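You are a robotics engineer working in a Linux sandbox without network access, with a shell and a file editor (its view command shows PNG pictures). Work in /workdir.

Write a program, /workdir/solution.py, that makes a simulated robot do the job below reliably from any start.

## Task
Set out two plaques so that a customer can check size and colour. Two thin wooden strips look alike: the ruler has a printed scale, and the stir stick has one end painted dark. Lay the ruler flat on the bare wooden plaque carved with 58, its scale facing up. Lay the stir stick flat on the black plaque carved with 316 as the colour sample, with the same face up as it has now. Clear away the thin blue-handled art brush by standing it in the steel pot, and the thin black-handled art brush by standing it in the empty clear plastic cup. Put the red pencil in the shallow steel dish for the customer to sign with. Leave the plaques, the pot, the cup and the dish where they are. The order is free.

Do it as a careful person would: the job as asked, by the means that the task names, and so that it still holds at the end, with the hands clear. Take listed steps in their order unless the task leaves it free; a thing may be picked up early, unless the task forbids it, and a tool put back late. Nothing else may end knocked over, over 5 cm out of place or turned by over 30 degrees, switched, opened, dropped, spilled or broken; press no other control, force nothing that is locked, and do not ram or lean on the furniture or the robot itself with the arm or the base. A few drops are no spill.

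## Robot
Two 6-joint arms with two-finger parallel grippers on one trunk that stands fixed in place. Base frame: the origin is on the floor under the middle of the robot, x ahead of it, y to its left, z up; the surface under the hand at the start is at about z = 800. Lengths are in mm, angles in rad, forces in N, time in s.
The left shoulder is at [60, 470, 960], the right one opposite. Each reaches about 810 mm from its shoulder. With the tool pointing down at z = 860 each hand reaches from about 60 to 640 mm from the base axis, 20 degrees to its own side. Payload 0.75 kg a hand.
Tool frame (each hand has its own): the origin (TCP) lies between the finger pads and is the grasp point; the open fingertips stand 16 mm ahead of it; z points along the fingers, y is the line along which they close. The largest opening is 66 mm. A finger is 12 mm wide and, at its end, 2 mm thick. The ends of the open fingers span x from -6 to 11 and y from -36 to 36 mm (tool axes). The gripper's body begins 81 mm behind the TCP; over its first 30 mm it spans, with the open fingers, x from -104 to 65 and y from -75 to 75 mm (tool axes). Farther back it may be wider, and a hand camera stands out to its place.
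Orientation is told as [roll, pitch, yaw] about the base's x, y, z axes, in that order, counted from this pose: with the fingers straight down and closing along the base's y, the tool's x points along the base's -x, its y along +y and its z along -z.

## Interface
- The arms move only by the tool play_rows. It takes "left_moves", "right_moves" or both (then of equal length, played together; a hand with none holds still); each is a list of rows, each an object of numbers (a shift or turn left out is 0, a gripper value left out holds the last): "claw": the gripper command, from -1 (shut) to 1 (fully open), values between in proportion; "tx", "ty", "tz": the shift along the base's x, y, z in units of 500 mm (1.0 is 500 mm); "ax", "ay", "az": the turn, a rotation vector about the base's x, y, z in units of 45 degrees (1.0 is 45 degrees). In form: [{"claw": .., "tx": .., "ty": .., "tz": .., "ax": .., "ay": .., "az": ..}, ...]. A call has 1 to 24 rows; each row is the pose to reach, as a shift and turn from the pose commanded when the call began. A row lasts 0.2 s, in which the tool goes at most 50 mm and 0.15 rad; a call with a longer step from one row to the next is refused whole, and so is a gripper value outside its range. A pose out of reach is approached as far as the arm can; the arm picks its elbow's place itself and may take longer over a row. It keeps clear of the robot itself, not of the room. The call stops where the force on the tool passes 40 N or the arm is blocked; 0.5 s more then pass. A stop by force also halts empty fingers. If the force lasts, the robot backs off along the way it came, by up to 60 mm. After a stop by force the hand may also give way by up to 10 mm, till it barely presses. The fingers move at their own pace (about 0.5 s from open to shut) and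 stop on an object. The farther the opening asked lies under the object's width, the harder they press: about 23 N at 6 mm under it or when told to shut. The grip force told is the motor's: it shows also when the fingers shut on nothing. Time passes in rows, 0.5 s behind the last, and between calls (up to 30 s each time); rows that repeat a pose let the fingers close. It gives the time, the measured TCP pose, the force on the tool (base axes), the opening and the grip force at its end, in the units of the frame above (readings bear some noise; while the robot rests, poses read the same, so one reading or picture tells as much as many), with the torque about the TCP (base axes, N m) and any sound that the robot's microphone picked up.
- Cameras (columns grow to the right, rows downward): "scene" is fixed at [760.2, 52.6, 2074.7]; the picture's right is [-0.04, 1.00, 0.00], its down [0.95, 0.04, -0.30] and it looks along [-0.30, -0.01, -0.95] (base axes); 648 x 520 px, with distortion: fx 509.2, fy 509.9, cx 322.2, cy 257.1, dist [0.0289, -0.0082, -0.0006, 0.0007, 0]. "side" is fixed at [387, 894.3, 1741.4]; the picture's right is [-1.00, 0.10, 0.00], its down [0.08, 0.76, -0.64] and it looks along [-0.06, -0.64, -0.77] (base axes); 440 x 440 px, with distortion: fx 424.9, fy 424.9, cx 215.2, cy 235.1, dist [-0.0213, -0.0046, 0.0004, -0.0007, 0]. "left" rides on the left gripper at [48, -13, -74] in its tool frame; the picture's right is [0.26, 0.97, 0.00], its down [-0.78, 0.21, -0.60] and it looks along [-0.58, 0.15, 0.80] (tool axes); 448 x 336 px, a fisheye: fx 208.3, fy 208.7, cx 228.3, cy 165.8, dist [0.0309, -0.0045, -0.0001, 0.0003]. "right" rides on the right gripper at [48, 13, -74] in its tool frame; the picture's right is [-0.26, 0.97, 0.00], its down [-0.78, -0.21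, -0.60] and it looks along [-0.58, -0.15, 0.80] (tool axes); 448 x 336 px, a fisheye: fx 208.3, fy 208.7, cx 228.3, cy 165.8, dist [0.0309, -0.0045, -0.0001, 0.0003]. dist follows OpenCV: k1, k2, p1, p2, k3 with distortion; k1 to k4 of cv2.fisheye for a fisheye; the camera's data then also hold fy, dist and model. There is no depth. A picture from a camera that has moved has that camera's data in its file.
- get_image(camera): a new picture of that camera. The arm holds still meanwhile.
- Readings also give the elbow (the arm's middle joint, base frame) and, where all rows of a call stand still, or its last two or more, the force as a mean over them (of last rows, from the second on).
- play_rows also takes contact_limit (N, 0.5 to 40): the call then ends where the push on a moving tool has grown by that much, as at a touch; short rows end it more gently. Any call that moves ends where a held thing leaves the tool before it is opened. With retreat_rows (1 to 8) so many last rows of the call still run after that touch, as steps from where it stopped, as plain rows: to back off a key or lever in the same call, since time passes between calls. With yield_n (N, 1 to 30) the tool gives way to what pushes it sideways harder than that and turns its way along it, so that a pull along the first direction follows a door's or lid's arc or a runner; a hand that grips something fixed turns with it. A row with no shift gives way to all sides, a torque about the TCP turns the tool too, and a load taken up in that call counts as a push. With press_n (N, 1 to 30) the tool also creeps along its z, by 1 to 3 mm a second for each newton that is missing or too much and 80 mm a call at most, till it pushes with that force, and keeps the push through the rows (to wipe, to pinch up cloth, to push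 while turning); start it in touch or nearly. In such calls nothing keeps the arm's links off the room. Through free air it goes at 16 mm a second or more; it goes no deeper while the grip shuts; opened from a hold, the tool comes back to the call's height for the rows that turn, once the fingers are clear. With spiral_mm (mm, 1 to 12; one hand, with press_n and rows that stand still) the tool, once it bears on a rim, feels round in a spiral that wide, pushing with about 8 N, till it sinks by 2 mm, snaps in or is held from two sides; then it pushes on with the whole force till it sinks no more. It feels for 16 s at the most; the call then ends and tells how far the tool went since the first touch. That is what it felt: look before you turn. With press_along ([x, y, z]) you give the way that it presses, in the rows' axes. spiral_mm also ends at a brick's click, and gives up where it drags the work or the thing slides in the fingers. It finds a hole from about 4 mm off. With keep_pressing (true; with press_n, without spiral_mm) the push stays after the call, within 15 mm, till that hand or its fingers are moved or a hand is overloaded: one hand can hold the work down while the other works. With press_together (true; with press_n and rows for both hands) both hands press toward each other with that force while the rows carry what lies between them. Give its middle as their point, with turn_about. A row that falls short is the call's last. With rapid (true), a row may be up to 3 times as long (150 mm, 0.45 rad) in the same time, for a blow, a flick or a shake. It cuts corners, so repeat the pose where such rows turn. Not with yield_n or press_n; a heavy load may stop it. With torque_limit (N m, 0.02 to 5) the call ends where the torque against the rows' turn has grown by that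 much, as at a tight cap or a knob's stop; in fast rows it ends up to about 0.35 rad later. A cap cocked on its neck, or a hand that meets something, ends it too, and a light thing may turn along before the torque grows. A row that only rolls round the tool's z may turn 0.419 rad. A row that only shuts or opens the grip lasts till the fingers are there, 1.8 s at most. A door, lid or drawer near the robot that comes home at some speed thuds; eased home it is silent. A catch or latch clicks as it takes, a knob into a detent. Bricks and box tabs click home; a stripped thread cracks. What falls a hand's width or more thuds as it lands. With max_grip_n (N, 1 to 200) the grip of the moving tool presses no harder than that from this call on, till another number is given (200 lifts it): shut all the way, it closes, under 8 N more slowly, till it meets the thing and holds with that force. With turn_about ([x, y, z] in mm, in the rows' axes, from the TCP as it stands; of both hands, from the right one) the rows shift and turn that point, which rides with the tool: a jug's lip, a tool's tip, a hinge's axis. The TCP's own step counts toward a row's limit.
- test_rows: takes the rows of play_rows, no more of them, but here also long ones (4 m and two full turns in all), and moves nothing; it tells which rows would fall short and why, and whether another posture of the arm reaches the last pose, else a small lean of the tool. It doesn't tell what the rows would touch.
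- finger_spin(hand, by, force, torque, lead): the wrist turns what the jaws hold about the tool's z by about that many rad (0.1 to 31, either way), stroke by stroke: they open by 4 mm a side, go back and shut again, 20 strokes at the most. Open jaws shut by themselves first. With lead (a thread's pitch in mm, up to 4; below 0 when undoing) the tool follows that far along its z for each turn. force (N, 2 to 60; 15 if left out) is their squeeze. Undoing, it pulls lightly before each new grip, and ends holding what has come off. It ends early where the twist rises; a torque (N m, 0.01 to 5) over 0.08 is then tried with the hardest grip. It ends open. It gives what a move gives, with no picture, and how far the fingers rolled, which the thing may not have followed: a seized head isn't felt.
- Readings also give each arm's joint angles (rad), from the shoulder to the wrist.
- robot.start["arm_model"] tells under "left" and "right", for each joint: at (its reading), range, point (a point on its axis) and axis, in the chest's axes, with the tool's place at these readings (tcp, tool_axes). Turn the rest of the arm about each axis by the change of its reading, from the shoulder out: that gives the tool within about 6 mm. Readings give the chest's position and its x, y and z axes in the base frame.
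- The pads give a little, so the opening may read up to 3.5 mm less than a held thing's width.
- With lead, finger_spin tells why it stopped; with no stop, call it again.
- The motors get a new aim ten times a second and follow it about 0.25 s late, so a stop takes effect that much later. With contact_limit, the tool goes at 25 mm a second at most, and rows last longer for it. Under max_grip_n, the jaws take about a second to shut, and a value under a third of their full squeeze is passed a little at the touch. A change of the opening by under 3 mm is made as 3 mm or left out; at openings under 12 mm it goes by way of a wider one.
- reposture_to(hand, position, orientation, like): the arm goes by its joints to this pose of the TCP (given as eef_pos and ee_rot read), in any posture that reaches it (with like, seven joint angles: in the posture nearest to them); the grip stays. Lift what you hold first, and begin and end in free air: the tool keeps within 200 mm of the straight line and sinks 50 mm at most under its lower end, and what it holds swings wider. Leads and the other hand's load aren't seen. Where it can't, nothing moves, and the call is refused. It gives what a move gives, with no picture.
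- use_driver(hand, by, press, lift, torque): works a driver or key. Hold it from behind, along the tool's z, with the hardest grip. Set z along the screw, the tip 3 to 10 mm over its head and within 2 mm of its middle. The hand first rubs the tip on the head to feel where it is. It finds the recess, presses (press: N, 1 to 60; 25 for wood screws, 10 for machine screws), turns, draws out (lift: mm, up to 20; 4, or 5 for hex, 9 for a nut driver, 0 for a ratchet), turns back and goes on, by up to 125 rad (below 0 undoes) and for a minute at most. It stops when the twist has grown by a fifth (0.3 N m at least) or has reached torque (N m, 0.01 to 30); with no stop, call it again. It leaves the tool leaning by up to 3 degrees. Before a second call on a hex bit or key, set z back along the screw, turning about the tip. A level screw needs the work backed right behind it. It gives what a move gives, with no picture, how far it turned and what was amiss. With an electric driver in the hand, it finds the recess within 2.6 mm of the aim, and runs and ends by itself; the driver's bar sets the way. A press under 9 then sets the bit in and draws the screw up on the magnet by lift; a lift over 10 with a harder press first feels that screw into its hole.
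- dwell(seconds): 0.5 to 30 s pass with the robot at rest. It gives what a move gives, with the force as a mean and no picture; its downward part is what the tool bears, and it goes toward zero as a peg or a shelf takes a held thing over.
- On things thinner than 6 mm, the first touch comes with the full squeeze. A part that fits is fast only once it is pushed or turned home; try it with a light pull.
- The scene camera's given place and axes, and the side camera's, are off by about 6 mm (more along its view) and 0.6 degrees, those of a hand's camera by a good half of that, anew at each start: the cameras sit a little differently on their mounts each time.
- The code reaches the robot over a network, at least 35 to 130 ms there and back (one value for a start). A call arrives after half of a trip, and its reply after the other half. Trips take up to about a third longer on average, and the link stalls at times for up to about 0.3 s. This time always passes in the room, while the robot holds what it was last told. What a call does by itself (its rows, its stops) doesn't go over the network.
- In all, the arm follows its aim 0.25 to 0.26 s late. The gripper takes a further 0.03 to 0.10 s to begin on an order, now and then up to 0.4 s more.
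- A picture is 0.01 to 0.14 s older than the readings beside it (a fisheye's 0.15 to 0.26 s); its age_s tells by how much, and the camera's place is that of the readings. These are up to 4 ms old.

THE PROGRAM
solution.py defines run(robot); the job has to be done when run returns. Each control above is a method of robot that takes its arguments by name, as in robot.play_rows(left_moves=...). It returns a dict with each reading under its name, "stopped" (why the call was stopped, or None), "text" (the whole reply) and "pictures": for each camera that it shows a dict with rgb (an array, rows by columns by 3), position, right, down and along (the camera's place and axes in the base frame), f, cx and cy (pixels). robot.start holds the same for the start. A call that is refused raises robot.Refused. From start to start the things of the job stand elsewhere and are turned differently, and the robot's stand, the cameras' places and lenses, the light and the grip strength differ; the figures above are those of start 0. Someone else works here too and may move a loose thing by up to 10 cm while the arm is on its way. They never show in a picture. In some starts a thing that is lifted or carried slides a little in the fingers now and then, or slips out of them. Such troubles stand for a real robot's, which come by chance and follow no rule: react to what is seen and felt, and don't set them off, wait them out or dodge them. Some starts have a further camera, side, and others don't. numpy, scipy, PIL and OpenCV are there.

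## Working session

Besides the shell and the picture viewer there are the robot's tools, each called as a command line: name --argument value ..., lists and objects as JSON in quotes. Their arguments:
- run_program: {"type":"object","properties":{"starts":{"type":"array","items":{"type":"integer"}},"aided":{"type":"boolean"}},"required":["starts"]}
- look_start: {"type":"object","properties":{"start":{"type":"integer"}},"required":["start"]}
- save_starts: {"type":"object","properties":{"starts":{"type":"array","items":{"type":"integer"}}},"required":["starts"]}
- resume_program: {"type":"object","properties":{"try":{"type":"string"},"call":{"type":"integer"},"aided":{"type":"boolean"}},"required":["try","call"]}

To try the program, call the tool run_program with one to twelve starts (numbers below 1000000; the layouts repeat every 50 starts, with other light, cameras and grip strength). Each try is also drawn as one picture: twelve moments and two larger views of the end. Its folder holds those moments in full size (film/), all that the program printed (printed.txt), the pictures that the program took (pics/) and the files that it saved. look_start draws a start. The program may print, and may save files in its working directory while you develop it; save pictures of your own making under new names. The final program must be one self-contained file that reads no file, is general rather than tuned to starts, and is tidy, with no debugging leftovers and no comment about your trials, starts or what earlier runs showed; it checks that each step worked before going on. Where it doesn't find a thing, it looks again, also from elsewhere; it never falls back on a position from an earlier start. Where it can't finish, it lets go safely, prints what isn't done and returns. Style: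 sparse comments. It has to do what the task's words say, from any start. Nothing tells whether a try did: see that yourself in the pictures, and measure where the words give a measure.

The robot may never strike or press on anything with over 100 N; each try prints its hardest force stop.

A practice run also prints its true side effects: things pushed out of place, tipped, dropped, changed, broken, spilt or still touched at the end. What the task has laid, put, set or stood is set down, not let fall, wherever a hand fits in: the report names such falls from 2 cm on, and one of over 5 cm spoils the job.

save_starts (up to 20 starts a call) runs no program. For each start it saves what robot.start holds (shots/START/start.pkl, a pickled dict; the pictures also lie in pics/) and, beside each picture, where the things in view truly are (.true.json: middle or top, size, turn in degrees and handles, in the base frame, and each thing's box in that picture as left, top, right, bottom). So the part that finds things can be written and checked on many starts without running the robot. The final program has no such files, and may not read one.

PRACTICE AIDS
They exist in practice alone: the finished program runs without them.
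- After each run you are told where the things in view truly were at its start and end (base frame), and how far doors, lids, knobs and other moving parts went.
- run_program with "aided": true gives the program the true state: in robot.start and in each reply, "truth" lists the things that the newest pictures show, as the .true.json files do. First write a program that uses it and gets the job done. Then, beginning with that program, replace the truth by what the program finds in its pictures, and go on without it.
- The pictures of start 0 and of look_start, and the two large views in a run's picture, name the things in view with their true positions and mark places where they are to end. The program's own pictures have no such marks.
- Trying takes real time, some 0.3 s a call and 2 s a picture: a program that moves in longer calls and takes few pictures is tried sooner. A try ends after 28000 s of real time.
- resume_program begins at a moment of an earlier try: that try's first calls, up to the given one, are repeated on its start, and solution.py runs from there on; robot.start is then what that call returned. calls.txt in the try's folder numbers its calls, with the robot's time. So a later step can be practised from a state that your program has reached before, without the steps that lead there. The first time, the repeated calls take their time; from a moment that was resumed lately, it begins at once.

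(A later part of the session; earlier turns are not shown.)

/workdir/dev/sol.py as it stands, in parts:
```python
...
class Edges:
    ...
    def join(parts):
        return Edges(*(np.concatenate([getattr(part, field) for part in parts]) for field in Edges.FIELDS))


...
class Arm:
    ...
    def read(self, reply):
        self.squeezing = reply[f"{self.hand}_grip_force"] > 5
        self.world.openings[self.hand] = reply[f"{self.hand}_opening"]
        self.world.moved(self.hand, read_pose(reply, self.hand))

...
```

View /workdir/view/s5027.png

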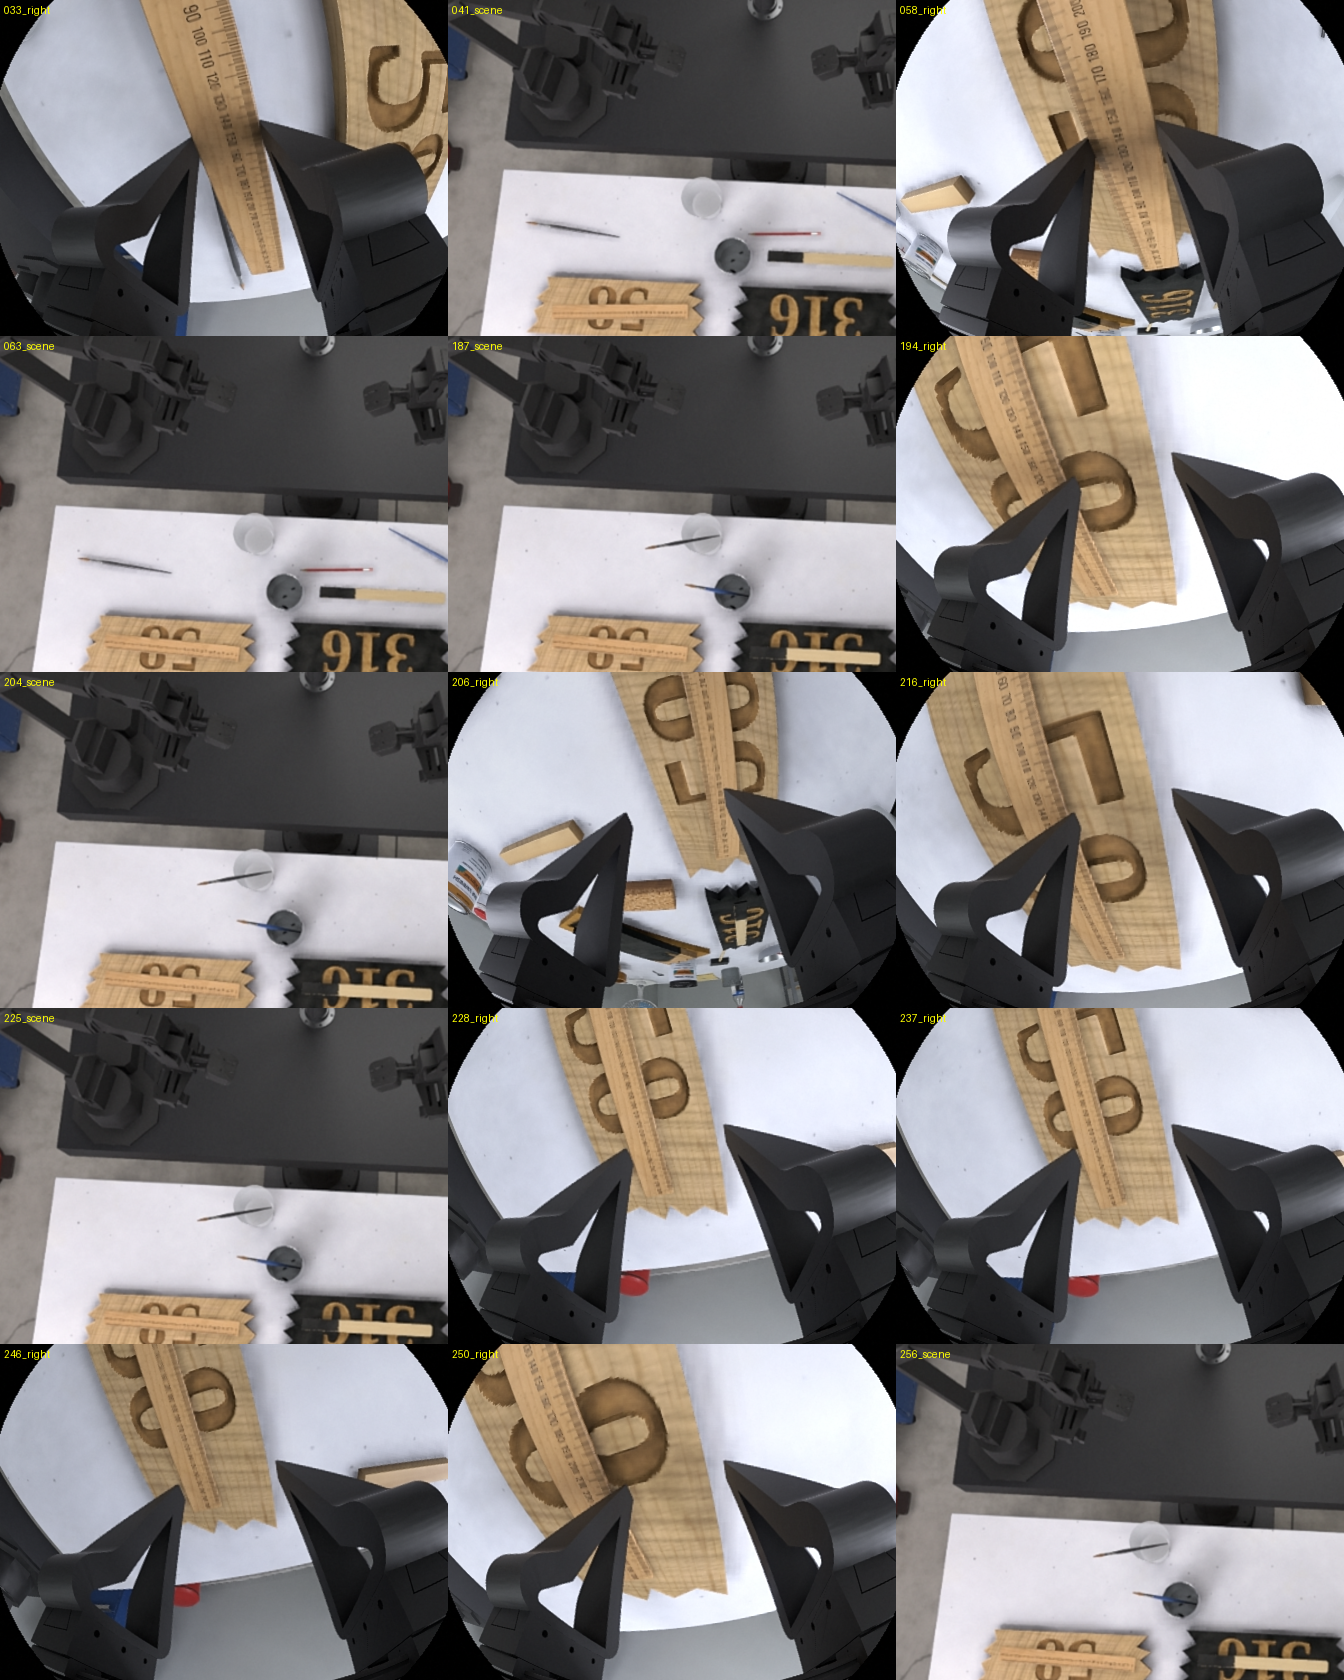

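```bash
cd /workdir/dev; export OMP_NUM_THREADS=1; cat > slips2.py <<'E'
import glob,re,numpy as np,collections
R=[]
num=r'(-?[\d.]+(?:e-?\d+)?)'
for d in sorted(glob.glob('/workdir/runs/0*')):
    if int(d.split('/')[-1][:3])<12: continue
    try: L=open(d+'/log.txt').read()
    except: continue
    for m in re.finditer(r'PICK (ruler|stir stick)>([a-z ]+) (left|right) cost \S+ spot (\S+) pitch (\S+)(.*?)\n(.*?)(?=PICK |SURVEY|\Z)',L,re.S):
        body=m.group(7)
        if m.group(6).endswith('turn'): continue
        j=re.search(r'jaws 0 -> (\S+) (\S+) \[\s*(\S+)\s+(\S+)\s+(\S+?)\s*\]',body)
        if not j or 'did not get hold' in body: continue
        t=re.search(r'touched \[\s*(\S+)\s+(\S+)\s+(\S+?)\s*\]',body)
        pr=re.findall(r'press \[(\S+), (\S+), (\S+)\] \[(\S+), (\S+), (\S+)\]',body)
        errs=re.findall(r'err \[.*?\] \[\s*(\S+)\s+(\S+)\s+(\S+?)\s*\]',body[:j.start()])
        R.append(dict(run=d.split('/')[-1],name=m.group(1),tg=m.group(2),hand=m.group(3),spot=abs(float(m.group(4))),pitch=abs(float(m.group(5))),o=float(j.group(1)),F=float(j.group(2)),z=float(j.group(5)),
          tz=float(t.group(3)) if t else np.nan,dz=float(pr[-1][2])-float(pr[-2][2]) if len(pr)>1 else np.nan,Fz=float(pr[-1][5]) if pr else np.nan,roll=np.hypot(float(errs[-1][0]),float(errs[-1][1])) if errs else np.nan,slip='slipped' in body))
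if __name__=='__main__':
  for name in ('ruler','stir stick'):
    A=[r for r in R if r['name']==name]; print(name,len(A),sum(r['slip'] for r in A))
    for k in ('spot','pitch','o','F','z','tz','dz','Fz','roll'):
        v=np.array([r[k] for r in A]); s=np.array([r['slip'] for r in A]); ok=np.isfinite(v); v,s=v[ok],s[ok]
        q=np.percentile(v,[0,25,50,75,100]); b=np.clip(np.searchsorted(q,v,'right')-1,0,3)
        print('  ',k,q.round(1),[f'{s[b==i].sum()}/{(b==i).sum()}' for i in range(4)])
  by=collections.defaultdict(list)
  for r in R: by[r['run']].append(r['name'][0].upper() if r['slip'] else r['name'][0])
  print({k:''.join(v) for k,v in by.items() if ''.join(v)!=''.join(v).lower()})
E
python slips2.py
```

```text
ruler 237 25
   spot [  0.   0.   0.   0. 120.] ['0/0', '0/0', '0/0', '25/237']
   pitch [ 0.  0.  0.  0. 22.] ['0/0', '0/0', '0/0', '25/237']
   o [30.8 32.8 32.9 32.9 33.1] ['1/24', '6/76', '0/0', '18/137']
   F [19.6 27.  32.4 33.  33.6] ['11/58', '5/60', '5/48', '4/71']
   z [814.1 816.  816.3 816.9 837.2] ['6/53', '7/58', '7/65', '5/61']
   tz [-12.5  -0.4   0.    0.4   1.7] ['4/52', '6/61', '10/57', '5/67']
   dz [-0.5 -0.1  0.   0.1  0.5] ['5/51', '5/43', '11/80', '4/63']
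   Fz [-0.3  4.3  6.4  7.7 12. ] ['5/59', '6/58', '4/60', '10/60']
   roll [0.  0.1 0.2 0.3 1. ] ['4/46', '6/52', '8/71', '7/68']
stir stick 265 17
   spot [  0.  15.  15.  15. 120.] ['0/43', '0/0', '0/0', '17/222']
   pitch [ 0.  0.  0.  0. 15.] ['0/0', '0/0', '0/0', '17/265']
   o [25.4 25.8 25.9 25.9 26.2] ['3/37', '2/90', '0/0', '12/138']
   F [19.8 27.  32.5 33.  33.9] ['7/65', '2/66', '4/55', '4/79']
   z [812.9 815.8 816.2 816.7 837.1] ['3/58', '3/65', '4/73', '7/69']
   tz [-3.4 -0.5 -0.1  0.3  5.6] ['4/66', '2/58', '4/66', '7/75']
   dz [-0.5 -0.1  0.   0.1  0.4] ['2/46', '2/42', '6/103', '7/74']
   Fz [-0.5  5.2  6.4  7.5 11.3] ['1/66', '6/64', '3/63', '7/72']
   roll [0.  0.1 0.3 0.4 1.1] ['4/44', '4/88', '2/55', '7/78']
{'012_start34': 'rSs', '012_start35': 'rSs', '012_start39': 'RsRr', '014_start50': 'RSs', '014_start52': 'RRsRr', '015_start51': 'Rrs', '017_start69': 'Rssr', '019_start69': 'rRssr', '019_start75': 'Rrssr', '021_start101': 'Rrrs', '021_start86': 'rSs', '021_start87': 'rSs', '022_start116': 'Rsr', '022_start119': 'Rsr', '022_start126': 'rSs', '023_start128': 'Rsr', '023_start131': 'Rrs', '027_start150': 'rS', '031_start166': 'RsRrrr', '031_start171': 'RRrSs', '034_start184': 'Rrs', '034_start185': 'Rrs', '044_start320': 'rSSs', '044_start325': 'RRrs', '046_start2002': 'Rsr', '046_start2010': 'Rrs', '046_start2018': 'rSs', '052_start4007': 'sSs', '052_start4008': 'sSSs', '052_start4010': 'sSs', '052_start4011': 'ssSSs'}
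```

```bash
cd /workdir; sed -n '/^class View/,/^# ----/p' src/a_geometry.py; sed -n '/^class TopView/,$p' src/c_search.py | head -150
```

```text
class View:
    """A picture with its lens and the camera's pose."""

    def __init__(self, picture):
        self.rgb = picture["rgb"].astype(np.float32)
        self.pose = Pose(picture["position"], Rotation.from_matrix(
            np.column_stack([picture["right"], picture["down"], picture["along"]])).as_matrix())
        self.focal = np.array([picture["f"], picture.get("fy", picture["f"])])
        self.middle = np.array([picture["cx"], picture["cy"]])
        self.dist = np.r_[picture.get("dist", []), np.zeros(5)]
        self.fisheye = picture.get("model") == "fisheye"

    def at(self, pose):
        view = copy.copy(self)
        view.pose = pose
        return view

    def project(self, points):
        x, y, z = np.moveaxis(self.pose.local(points), -1, 0)
        k = self.dist
        if self.fisheye:
            r = np.maximum(np.hypot(x, y), 1e-9)
            angle = np.minimum(np.arctan2(r, z), 1.7)
            scale = angle * np.polyval([k[3], k[2], k[1], k[0], 1], angle ** 2) / r
            u, v = x * scale, y * scale
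        else:
            a, b = (np.clip(c / np.maximum(z, 1), -1.5, 1.5) for c in (x, y))
            r2 = a * a + b * b
            scale = np.polyval([k[4], k[1], k[0], 1], r2)
            u = a * scale + 2 * k[2] * a * b + k[3] * (r2 + 2 * a * a)
            v = b * scale + k[2] * (r2 + 2 * b * b) + 2 * k[3] * a * b
        return np.stack([u, v], -1) * self.focal + self.middle

    def shows(self, pixels, margin=4):
        size = np.array(self.rgb.shape[1::-1])
        inside = ((pixels > margin) & (pixels < size - 1 - margin)).all(-1)
        if self.fisheye:
            inside &= np.linalg.norm(pixels - self.middle, axis=-1) < size[0] / 2 - margin
        return inside

    def colours(self, pixels):
        flat = pixels.reshape(len(pixels), -1, 2).astype(np.float32)
        colours = cv2.remap(self.rgb, flat[..., 0], flat[..., 1], cv2.INTER_LINEAR, borderMode=cv2.BORDER_REPLICATE)
        return colours.reshape(*pixels.shape[:-1], 3)

    def changes(self, earlier, points):
        """From 0 to 1, how much each point looks unlike it did in an earlier picture of the same camera."""
        difference = copy.copy(self)
        difference.rgb = cv2.GaussianBlur(self.rgb - earlier.rgb, (0, 0), 0.8)
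        grain = np.median(norm(difference.rgb))
        return ramp(norm(difference.colours(self.project(points))), 2 * grain + 4, 3 * grain + 9)


# ---------------------------------------------------------------- the arms' kinematics and shape
class TopView:
    """The table as seen straight from above, in colours relative to its own white."""

    CELL = 2.5
    XS, YS = np.arange(150, 880, CELL), np.arange(-800, 780, CELL)
    GRID = np.stack(np.meshgrid(XS, YS, indexing="ij"), -1)

    def __init__(self, view):
        self.view = view
        rgb, self.seen = self.level(TABLE + 3)
        self.white = self.fit_white(rgb)
        self.rgb = np.where(self.seen[..., None], rgb / self.white, 0.5).astype(np.float32)
        red, green, blue = np.moveaxis(self.rgb, -1, 0)
        self.bare = (self.rgb.min(-1) > 0.72) & (np.ptp(self.rgb, axis=-1) < 0.1)

    def points(self, height):
        return np.dstack([self.GRID, np.full(self.GRID.shape[:2], height)])

    def level(self, height):
        pixels = self.view.project(self.points(height))
        return self.view.colours(pixels), self.view.shows(pixels, 1)

    def fit_white(self, rgb):
        x, y = np.moveaxis((self.GRID - self.GRID.mean((0, 1))) / 700, -1, 0)
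        terms = np.stack([1 + 0 * x, x, y, x * x, x * y, y * y], -1)
        few, colours = terms[::4, ::4][self.seen[::4, ::4]], rgb[::4, ::4][self.seen[::4, ::4]]
        white = np.median(colours[colours.min(1) >= np.percentile(colours.min(1), 65)], 0)
        for tolerance in (0.2, 0.1, 0.06):
            table = (np.abs(colours / white - 1) < tolerance).all(1)
            factors = np.linalg.lstsq(few[table], colours[table], rcond=None)[0]
            white = few @ factors
        return np.maximum(terms @ factors, 20)

    def cell(self, points):
        index = np.round((np.asarray(points)[..., :2] - self.GRID[0, 0]) / self.CELL).astype(int)
        return tuple(np.moveaxis(np.clip(index, 0, np.array(self.seen.shape) - 1), -1, 0))

    def room(self, thing):
        """How far it is from each cell to anything but bare table and that thing."""
        own = thing.distance(self.points(TABLE)) < 10
        return ndimage.distance_transform_edt(ndimage.binary_closing(self.bare | own, np.ones((4, 4)))) * self.CELL

    def border(self, axis):
        """The line where the table begins along x (0) or y (1): its middle, direction and length."""
        table = np.moveaxis(ndimage.binary_opening(self.bare, np.ones((9, 9))), axis, 0)
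        grid, seen = np.moveaxis(self.GRID, axis, 0), np.moveaxis(self.seen, axis, 0)
        first, lines = table.argmax(0), np.arange(table.shape[1])
        real = (first > 2) & seen[np.maximum(first - 3, 0), lines]
        points = grid[first, lines][real]
        if len(points) < 60:
            return None
        best = np.zeros(len(points), bool)
        for a, b in np.random.default_rng(0).choice(len(points), (60, 2)):
            way = unit(points[b] - points[a])
            near = np.abs((points - points[a]) @ [-way[1], way[0]]) < 4
            if abs(way[1 - axis]) > 0.9 and near.sum() > best.sum():
                best = near
        if best.sum() < 60:
            return None
        way = np.linalg.svd(points[best] - points[best].mean(0), full_matrices=False)[2][0]
        way *= np.sign(-way[1] if axis == 0 else way[0])
        reach = np.percentile((points[best] - points[best].mean(0)) @ way, [2, 98])
        middle = points[best].mean(0) + way * reach.mean()
        return np.r_[middle, np.arctan2(way[1], way[0])], np.ptp(reach)

    def long_things(self, things, shown):
        """The best (score, x, y, yaw) for plaques, strips and rods; cells that are not shown count as bare."""
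        far = 0.4 * ramp(self.GRID[..., 0], 730, 790)
        layers = np.dstack([1 + shown[..., None] * (self.rgb - 1), far]).astype(np.float32)
        rows, columns = self.seen.shape
        best = {thing.name: (-np.inf,) for thing in things}
        eye = self.view.pose.p
        for degrees in np.arange(0, 180, 3.0) if things else ():
            c, s = np.cos(np.radians(degrees)), np.sin(np.radians(degrees))
            size = np.array([abs(c) * rows + abs(s) * columns, abs(s) * rows + abs(c) * columns]).astype(int)
            back = np.array([[s, c, 0], [c, -s, 0]])
            back[:, 2] = np.array([columns, rows]) / 2 - back[:, :2] @ size / 2
            turned = cv2.warpAffine(layers, back, tuple(size.tolist()), flags=WARP, borderValue=(0.5,) * 4)
            *colours, out_of_reach = cv2.split(turned)
            patterns = Patterns(colours, self.CELL)
            for thing in things:
                for half_turns, score in enumerate(patterns.scores(thing.name)):
                    _, top, _, spot = cv2.minMaxLoc(score - out_of_reach)
                    yaw = np.radians(degrees + 180 * half_turns)
                    if thing.pose and thing.name == "stir stick":
                        top += 0.04 * np.cos(yaw - thing.pose.yaw)
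                    if top > best[thing.name][0]:
                        place = self.GRID[0, 0] + (back @ np.r_[spot, 1])[::-1] * self.CELL
                        place += (eye[:2] - place) * (0.7 * thing.height - 3) / (eye[2] - TABLE)
                        best[thing.name] = (top, *place, yaw)
        return best

    def vessel(self, vessel, shown):
        """The best (score, x, y, yaw) for a round thing, from its rim and the shade inside it."""
        rgb = (self.level(TABLE + vessel.height)[0] / self.white).astype(np.float32)
        grey = cv2.GaussianBlur(rgb.mean(-1), (0, 0), 0.8)
        slope = [cv2.Sobel(grey, cv2.CV_32F, *order, scale=1 / 8) for order in ((0, 1), (1, 0))]
        full = 0.012 if vessel.faint else 0.05
        votes, angles = np.zeros_like(grey), np.linspace(0, 2 * np.pi, 48, endpoint=False)
        for c, s in zip(np.cos(angles).tolist(), np.sin(angles).tolist()):
            outward, around = slope[0] * c + slope[1] * s, np.abs(slope[1] * c - slope[0] * s)
            vote = ramp((np.abs(outward) if vessel.faint else outward) - 1.5 * around, 0, full)
            votes += shift(vote, s * vessel.rim / self.CELL, c * vessel.rim / self.CELL) / len(angles)
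        size = int(1.8 * vessel.rim / self.CELL) | 1
        disc = cv2.getStructuringElement(cv2.MORPH_ELLIPSE, (size, size)).astype(np.float32)

        def inside(image):
            return cv2.filter2D(image, -1, disc / disc.sum())

        shade = inside(grey)
        if vessel.faint:
            spread = np.sqrt(np.maximum(inside(grey ** 2) - shade ** 2, 0))
            fits = ramp(shade, 0.6, 0.72) * ramp(shade, 1.0, 0.96) * ramp(spread, 0.17, 0.11)
        else:
            fits = ramp(shade, 0.95, 0.8) * ramp(shade, 0.12, 0.2)
        _, top, _, (column, row) = cv2.minMaxLoc(votes * fits * shown * ramp(inside(np.ptp(rgb, axis=-1)), 0.16, 0.1))
        return top, self.XS[row], self.YS[column], 0.0


def shift(image, right, down):
    """The image as read so many pixels to the right and down."""
    matrix = np.array([[1, 0, right], [0, 1, down]], float)
    return cv2.warpAffine(image, matrix, image.shape[1::-1], flags=WARP, borderMode=cv2.BORDER_REPLICATE)


class Patterns:
    """How well each long thing matches a top view, lying along its rows."""

    def __init__(self, colours, cell):
        self.cell = cell
        self.red, self.green, self.blue = colours

    def wood(self):
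        return ramp((self.red - self.blue) / (self.red + 0.1), 0.07, 0.17) * ramp(self.red, 0.35, 0.55)

    def dark(self):
        return ramp(self.red, 0.7, 0.45)

    def dark_line(self):
        return self.line(1 - self.green, 0.27)

    def warm_line(self):
        return self.tinted_line(self.red - self.blue, 0.11)

    def blue_line(self):
```

```bash
cd /workdir; ls; ls runs | tail -15; wc -l src/*.py; cat src/g_job.py
```

```text
dev
pics
runs
shots
solution.py
src
start0
view
057_start5022
057_start5023
058_start3000
058_start5024
058_start5025
058_start5026
058_start5027
058_start5028
058_start5029
058_start5030
058_start5031
058_start5032
058_start5033
058_start5034
replay
  236 src/a_geometry.py
  284 src/b_things.py
  204 src/c_search.py
  375 src/d_world.py
  336 src/e_plan.py
  114 src/f_arm.py
  341 src/g_job.py
 1890 total
# ---------------------------------------------------------------- the job

TARGETS = {"ruler": "bare plaque", "stir stick": "black plaque", "pencil": "dish",
           "blue brush": "pot", "black brush": "cup"}
LOOKOUTS = [(hand, Pose([x, -y * SIDE[hand], 1090], DOWN)) for x, y in ((280, 400), (330, 150)) for hand in SIDE]
MOST_SETBACKS, MOST_ROUNDS = 9, 50


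class Job:
    def __init__(self, robot):
        self.robot = robot
        views = {hand: View(robot.start["pictures"][hand]) for hand in SIDE}
        self.world = World({hand: read_pose(robot.start, hand).inverse() @ view.pose for hand, view in views.items()})
        self.things = self.world.things
        self.targets = {self.things[name]: self.things[target] for name, target in TARGETS.items()}
        self.arms = {hand: Arm(robot, self.world, hand) for hand in SIDE}
        self.planner = Planner(self.world)
        self.top = None
        self.records, self.taken_at = {}, {}
        self.practised, self.in_place, self.handled, self.regripped, self.sought = (set() for _ in range(5))
        for hand, view in views.items():
            self.world.align(hand, view)

    # ------------------------------------------------------------ looking

    def picture(self, camera):
        view = View(self.robot.get_image(camera=camera)["pictures"][camera])
        if camera in SIDE:
            self.world.moved(camera, view.pose @ self.world.mounts[camera].inverse())
        return view

    def look(self, camera):
        return self.world.look(camera, self.picture(camera))

    def find(self, things, camera, view, top, shown, least=0.35):
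        """Searches a picture for the things and checks their outlines; those that aren't there lose their pose."""
        found = top.long_things([thing for thing in things if not isinstance(thing, Vessel)], shown)
        found.update({thing.name: top.vessel(thing, shown) for thing in things if isinstance(thing, Vessel)})
        for thing in things:
            score, *place = found[thing.name]
            thing.pose, thing.settled = None, False
            if score > least:
                self.world.put(thing, place, self.world.seat(thing, place) if thing in self.handled else FLAT)
        seen = self.world.look(camera, view) if things else None
        for thing in things:
            needed = 0.75 if camera in SIDE else 0.45 if found[thing.name][0] < 0.7 else 0.2
            if seen[thing.name].refutes(needed, 8):
                thing.pose = None

    def remember(self, thing, view):
        """Keeps the last picture from before a thing was handled, and the cells where it has lain since."""
        if thing not in self.handled or thing not in self.records:
            self.records[thing] = view, False
        earlier, footprint = self.records[thing]
        self.records[thing] = earlier, footprint | (thing.distance(self.top.points(TABLE + 3)) < 10)

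    def trace(self, thing, view):
        """Tells from what has changed since a thing's record whether it is in its place now, or where else."""
        target, now, laid, share = self.targets[thing], self.top.view, thing.settled, 0
        earlier, footprint = self.records[thing]
        if target.pose:
            poses = target.pose @ target.resting_poses(thing)
            inner, outer = (now.changes(earlier, poses.place(thing.balls()[0][4:] * [1, width, 1])).mean(-1)
                            for width in (0.6, 1.4))
            share, resting = inner.max(), poses[(inner + outer).argmax()]
        if share < 0.6 or not laid or thing not in self.in_place:
            shown = np.maximum(now.changes(earlier, self.top.points(TABLE + 3)), footprint)
            for done in self.targets:
                if done.settled and done is not thing:
                    shown *= done.distance(self.top.points(done.pose.p[2])) > 12
            self.find([thing], "scene", view, self.top, shown, 0.8 if laid and share >= 0.6 else 0.35)
        if share < 0.6 or thing.pose and not thing.settled and not target.holds(thing):
            self.in_place.discard(thing)
            return
        self.in_place.add(thing)
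        if laid or isinstance(thing, Rod) or self.planner.setbacks[thing] > 3:
            thing.pose, thing.settled = resting, True
        else:
            # A strip that fell onto its plaque is taken up again. The search tells best how it lies lengthwise.
            if thing.pose:
                found = resting.inverse() @ thing.pose
                resting = resting @ Pose([found.p[0], 0, 0], rot_z(np.pi * (found.R[0, 0] < 0)))
            self.world.put(thing, [*resting.p[:2], resting.yaw], Pose(resting.p * UP, np.eye(3)))

    def survey(self):
        """Brings what is known of every thing up to date, with the arms out of the scene camera's way."""
        self.park()
        world, view = self.world, self.picture("scene")
        seen = world.look("scene", view)
        self.top = TopView(world.true_view("scene", view))
        astray = [thing for thing in [*self.targets.values(), *self.targets]
                  if not is_there(seen, thing, 0.7 if thing in self.targets else 0.45)]
        for axis, name in enumerate(("near edge", "side edge")):
            border = None if self.things[name].pose else self.top.border(axis)
            if border:
                world.put(self.things[name], border[0])
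                self.things[name].length = border[1]
        self.find([thing for thing in astray if thing not in self.records], "scene", view, self.top, self.top.seen)
        # Rods first, as a strip may have come to rest on one.
        for thing in sorted(astray, key=lambda thing: isinstance(thing, Slab)):
            if thing in self.records:
                self.trace(thing, view)
        for thing in self.targets:
            if thing.pose and not thing.settled and thing.seat.p[2] < TABLE + 1:
                self.remember(thing, view)
        if set(self.lost()) - self.sought:
            self.look_around()
        self.sought = set(self.lost())

    def lost(self):
        return [thing for thing in [*self.targets.values(), *self.targets] if not thing.pose]

    def find_from(self, hand, view, things):
        """Searches the table below a hand's camera, leaving out what other things cover."""
        top = TopView(self.world.true_view(hand, view))
        points, eye = top.points(TABLE).reshape(-1, 3), top.view.pose.p
        rays = unit(points - eye)
        shown = self.world.sight(hand, top.view)(points) & (rays[:, 2] < -0.55)
        for known in self.world.known():
            if known not in things:
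                shown[shown] = np.isinf(known.crossing(eye, rays[shown]))
        self.find(things, hand, view, top, ndimage.binary_erosion(shown.reshape(top.seen.shape), iterations=2), 0.5)

    def look_around(self):
        for hand, lookout in LOOKOUTS:
            if self.lost():
                self.travel(self.arms[hand], lookout, 66)
                view = self.picture(hand)
                self.world.look(hand, view)
                self.find_from(hand, view, self.lost())
                self.park()

    def confirm(self, hand, thing):
        view = self.picture(hand)
        state = self.world.state()
        if not is_there(self.world.look_at(hand, view, thing), thing, 0.6):
            self.world.restore(state)
            if self.planner.setbacks[thing] and self.arms[hand].tool.p[2] > TABLE + HOVER / 2:
                self.find_from(hand, view, [thing])
            raise Setback(f"the {thing.name} is not where it was")
        return self.world.true_view(hand, view)

    def check_face(self, hand, thing, view):
        if thing.seems_overturned(view, self.world.sight(hand, view), self.world.tool(hand)) != thing.overturned:
            thing.overturned = not thing.overturned
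            raise Setback(f"the {thing.name} lies {'upside down' if thing.overturned else 'the right way up'}")

    def check_grip(self, hand, seen):
        """The marks along a rod may be too faint to see, so their absence counts only once."""
        thing = self.world.held[hand]
        slid = isinstance(thing, Rod) and thing not in self.regripped and seen[thing.name, "ends"].refutes(0.25, 3)
        if slid or seen[thing.name, "sides"].refutes(0.5, 5) or self.world.swing(hand) > 0.2:
            self.regripped.add(thing)
            raise Setback(f"the {thing.name} has shifted in the fingers")

    def check_delivery(self, hand, target):
        seen = self.look(hand)
        if target in self.targets.values():
            self.check_grip(hand, seen)
            if seen[target.name].refutes(0.35, 15) or self.look("scene")[target.name].refutes(0.35, 6):
                raise Setback(f"the {target.name} is not where it was")

    # ------------------------------------------------------------ moving

    def travel(self, arm, pose, opening=None):
        stops = self.planner.route(arm.hand, pose, max(arm.opening, opening or 0))
        arm.follow(stops, 28 if self.world.held[arm.hand] else 42, opening)

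    def cross_high(self, arm, end):
        """Goes up and across to above the end, so that a load that swings down in the fingers catches on nothing."""
        for pose in (arm.tool, end):
            self.travel(arm, raised(arm.hand, pose, TABLE + 290))

    def park(self):
        for hand, arm in self.arms.items():
            if not arm.is_at(PARKED[hand], 30) and not self.world.held[hand]:
                self.travel(arm, PARKED[hand], 66)

    def approach(self, plan, opening):
        """Comes down on a thing step by step, looking at it on the way, until the fingertips touch."""
        arm, thing = self.arms[plan.hand], plan.thing

        def above(height):
            return (thing.pose @ plan.grasp).shifted(height * UP)

        if plan.hand not in self.practised:
            self.travel(arm, raised(plan.hand, above(0), TABLE + 220), jaw_gap(thing))
            self.confirm(plan.hand, thing)
            self.practised.add(plan.hand)
        self.travel(arm, raised(plan.hand, above(0), above(HOVER).p[2]), opening)
        self.confirm(plan.hand, thing)
        arm.settle(above(35), 4)
        for _ in range(3):
            arm.settle(above(11), 1.3)
            view = self.confirm(plan.hand, thing)
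            if arm.is_at(above(11), 2.2):
                break
        self.check_face(plan.hand, thing, view)
        self.handled.add(thing)
        self.in_place.discard(thing)
        arm.touch(above(0))

    def drag(self, plan):
        arm = self.arms[plan.hand]
        self.approach(plan, 0)
        arm.follow(between(arm.tool, arm.tool.shifted(plan.entry), 10), step=4, push=LIGHT_PUSH)
        arm.slide(arm.tool.shifted(45 * UP), 10)

    def pick(self, plan):
        arm, thing = self.arms[plan.hand], plan.thing
        self.approach(plan, jaw_gap(thing))
        arm.grip()
        if not 0.45 * thing.width < arm.opening < thing.width + 4:
            raise Setback(f"the fingers did not get hold of the {thing.name}")
        self.world.loosen(self.planner.bed(thing).name, [6, 6, 0.02])
        self.world.take(plan.hand, thing)
        self.taken_at[plan.hand] = arm.tool
        arm.slide(arm.tool.shifted(35 * UP), 10)
        self.look(plan.hand)

    def turn_over(self, plan):
        arm, thing = self.arms[plan.hand], plan.thing
        way = list(thing.pose @ somersault(thing, plan.grasp))
        self.pick(plan)
        with arm.loose_grip():
            arm.follow(way[:3])
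        arm.follow(way[3:])
        thing.overturned = False
        self.let_go(arm)

    def deliver(self, plan):
        hand, thing, target = plan.hand, plan.thing, plan.target
        arm, world = self.arms[hand], self.world

        def on_way(share):
            return target.pose @ plan.goal.shifted(share * plan.entry) @ world.grip(hand).inverse()

        if isinstance(thing, Rod):
            self.cross_high(arm, on_way(1))
        if isinstance(target, Vessel):
            self.check_grip(hand, self.look(hand))
        self.travel(arm, on_way(1))
        self.check_delivery(hand, target)
        if isinstance(target, Vessel):
            arm.settle(on_way(1), 3)
            arm.settle(on_way(0.4), 3)
            self.check_delivery(hand, target)
            arm.settle(on_way(0.12), 2, tries=3)
            arm.settle(on_way(0), 2.5, tries=2)
        else:
            jutting = max(0, TABLE + target.height + 1 - lowest_tip(on_way(0), thing.width))
            arm.settle(on_way(0.4).shifted(jutting * UP), 3)
            arm.settle(on_way(0).shifted(jutting * UP), 1.5, tries=3)
        thing.settled = target in self.targets.values()
        self.let_go(arm)

    def let_go(self, arm):
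        thing, self.world.held[arm.hand] = self.world.held[arm.hand], None
        if not thing.settled:
            place = [*thing.pose.p[:2], thing.pose.yaw]
            self.world.put(thing, place, self.world.seat(thing, place))
        arm.set_opening(thing.width + (11 if isinstance(thing, Slab) else 20))
        arm.slide(arm.tool.shifted(-50 * arm.tool.R[:, 2]), 12)

    def put_back(self):
        """Lays what a hand still holds down where it was taken from."""
        for hand, arm in self.arms.items():
            if self.world.held[hand]:
                place = self.taken_at[hand]
                self.cross_high(arm, place)
                self.travel(arm, place.shifted(35 * UP))
                arm.settle(place.shifted(14 * UP), 3)
                arm.settle(place.shifted(2.5 * UP), 1.5, tries=3)
                self.let_go(arm)

    def back_off(self):
        """After a setback: frees the fingers of whatever they have caught, and lifts the hands."""
        for hand, arm in self.arms.items():
            if arm.tool.p[2] < TABLE + 250:
                if not self.world.held[hand] and arm.opening > 2:
                    arm.set_opening(arm.opening + 10 * arm.squeezing)
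                arm.slide(raised(hand, arm.tool, arm.tool.p[2] + 60), 10)

    # ------------------------------------------------------------ deciding

    def next_plan(self):
        planner = self.planner
        waiting = [thing for thing, target in self.targets.items()
                   if thing.pose and target.pose and not thing.settled and planner.setbacks[thing] < MOST_SETBACKS]
        plans = []
        for thing in sorted(waiting, key=lambda thing: planner.setbacks[thing] // 3):
            plans.append(planner.plan(thing, self.targets[thing], self.top))
            if plans[-1] and plans[-1].cost < 22:
                break
        if waiting and not any(plans) and planner.platform_front == PLATFORM_FRONT:
            # The cameras' errors can make a thing seem nearer to the platform than it is.
            planner.platform_front -= 10
            return self.next_plan()
        return cheapest(plans)

    def carry(self, plan):
        self.pick(plan)
        onward = self.planner.onward(plan.hand, plan.target)
        if not onward:
            raise Setback(f"the {plan.thing.name} cannot be taken on as it lies in the fingers")
        self.deliver(onward)

    def work(self):
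        for _ in range(MOST_ROUNDS):
            plan = None
            try:
                self.put_back()
                self.survey()
                plan = self.next_plan()
                if not plan:
                    break
                {"carry": self.carry, "drag": self.drag, "turn": self.turn_over}[plan.means](plan)
            except (Setback, np.linalg.LinAlgError) as setback:
                print(f"Trying again: {setback}.")
                self.planner.setbacks[plan and plan.thing] += 1
                with contextlib.suppress(Setback):
                    self.back_off()

    def wind_up(self):
        for step in (self.put_back, self.back_off, self.park):
            with contextlib.suppress(Setback):
                step()


def is_there(seen, thing, share):
    outline, ends = seen[thing.name], seen[thing.name, "ends"]
    return outline.confirms(share - 0.15 * ends.confirms(0.8, 3), 8) and not ends.refutes(0.25, 3)


def run(robot):
    job = Job(robot)
    job.work()
    job.wind_up()
    for thing, target in job.targets.items():
        if thing not in job.in_place or thing.overturned:
            print(f"Not done: the {thing.name} is not in its place at the {target.name}.")
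```

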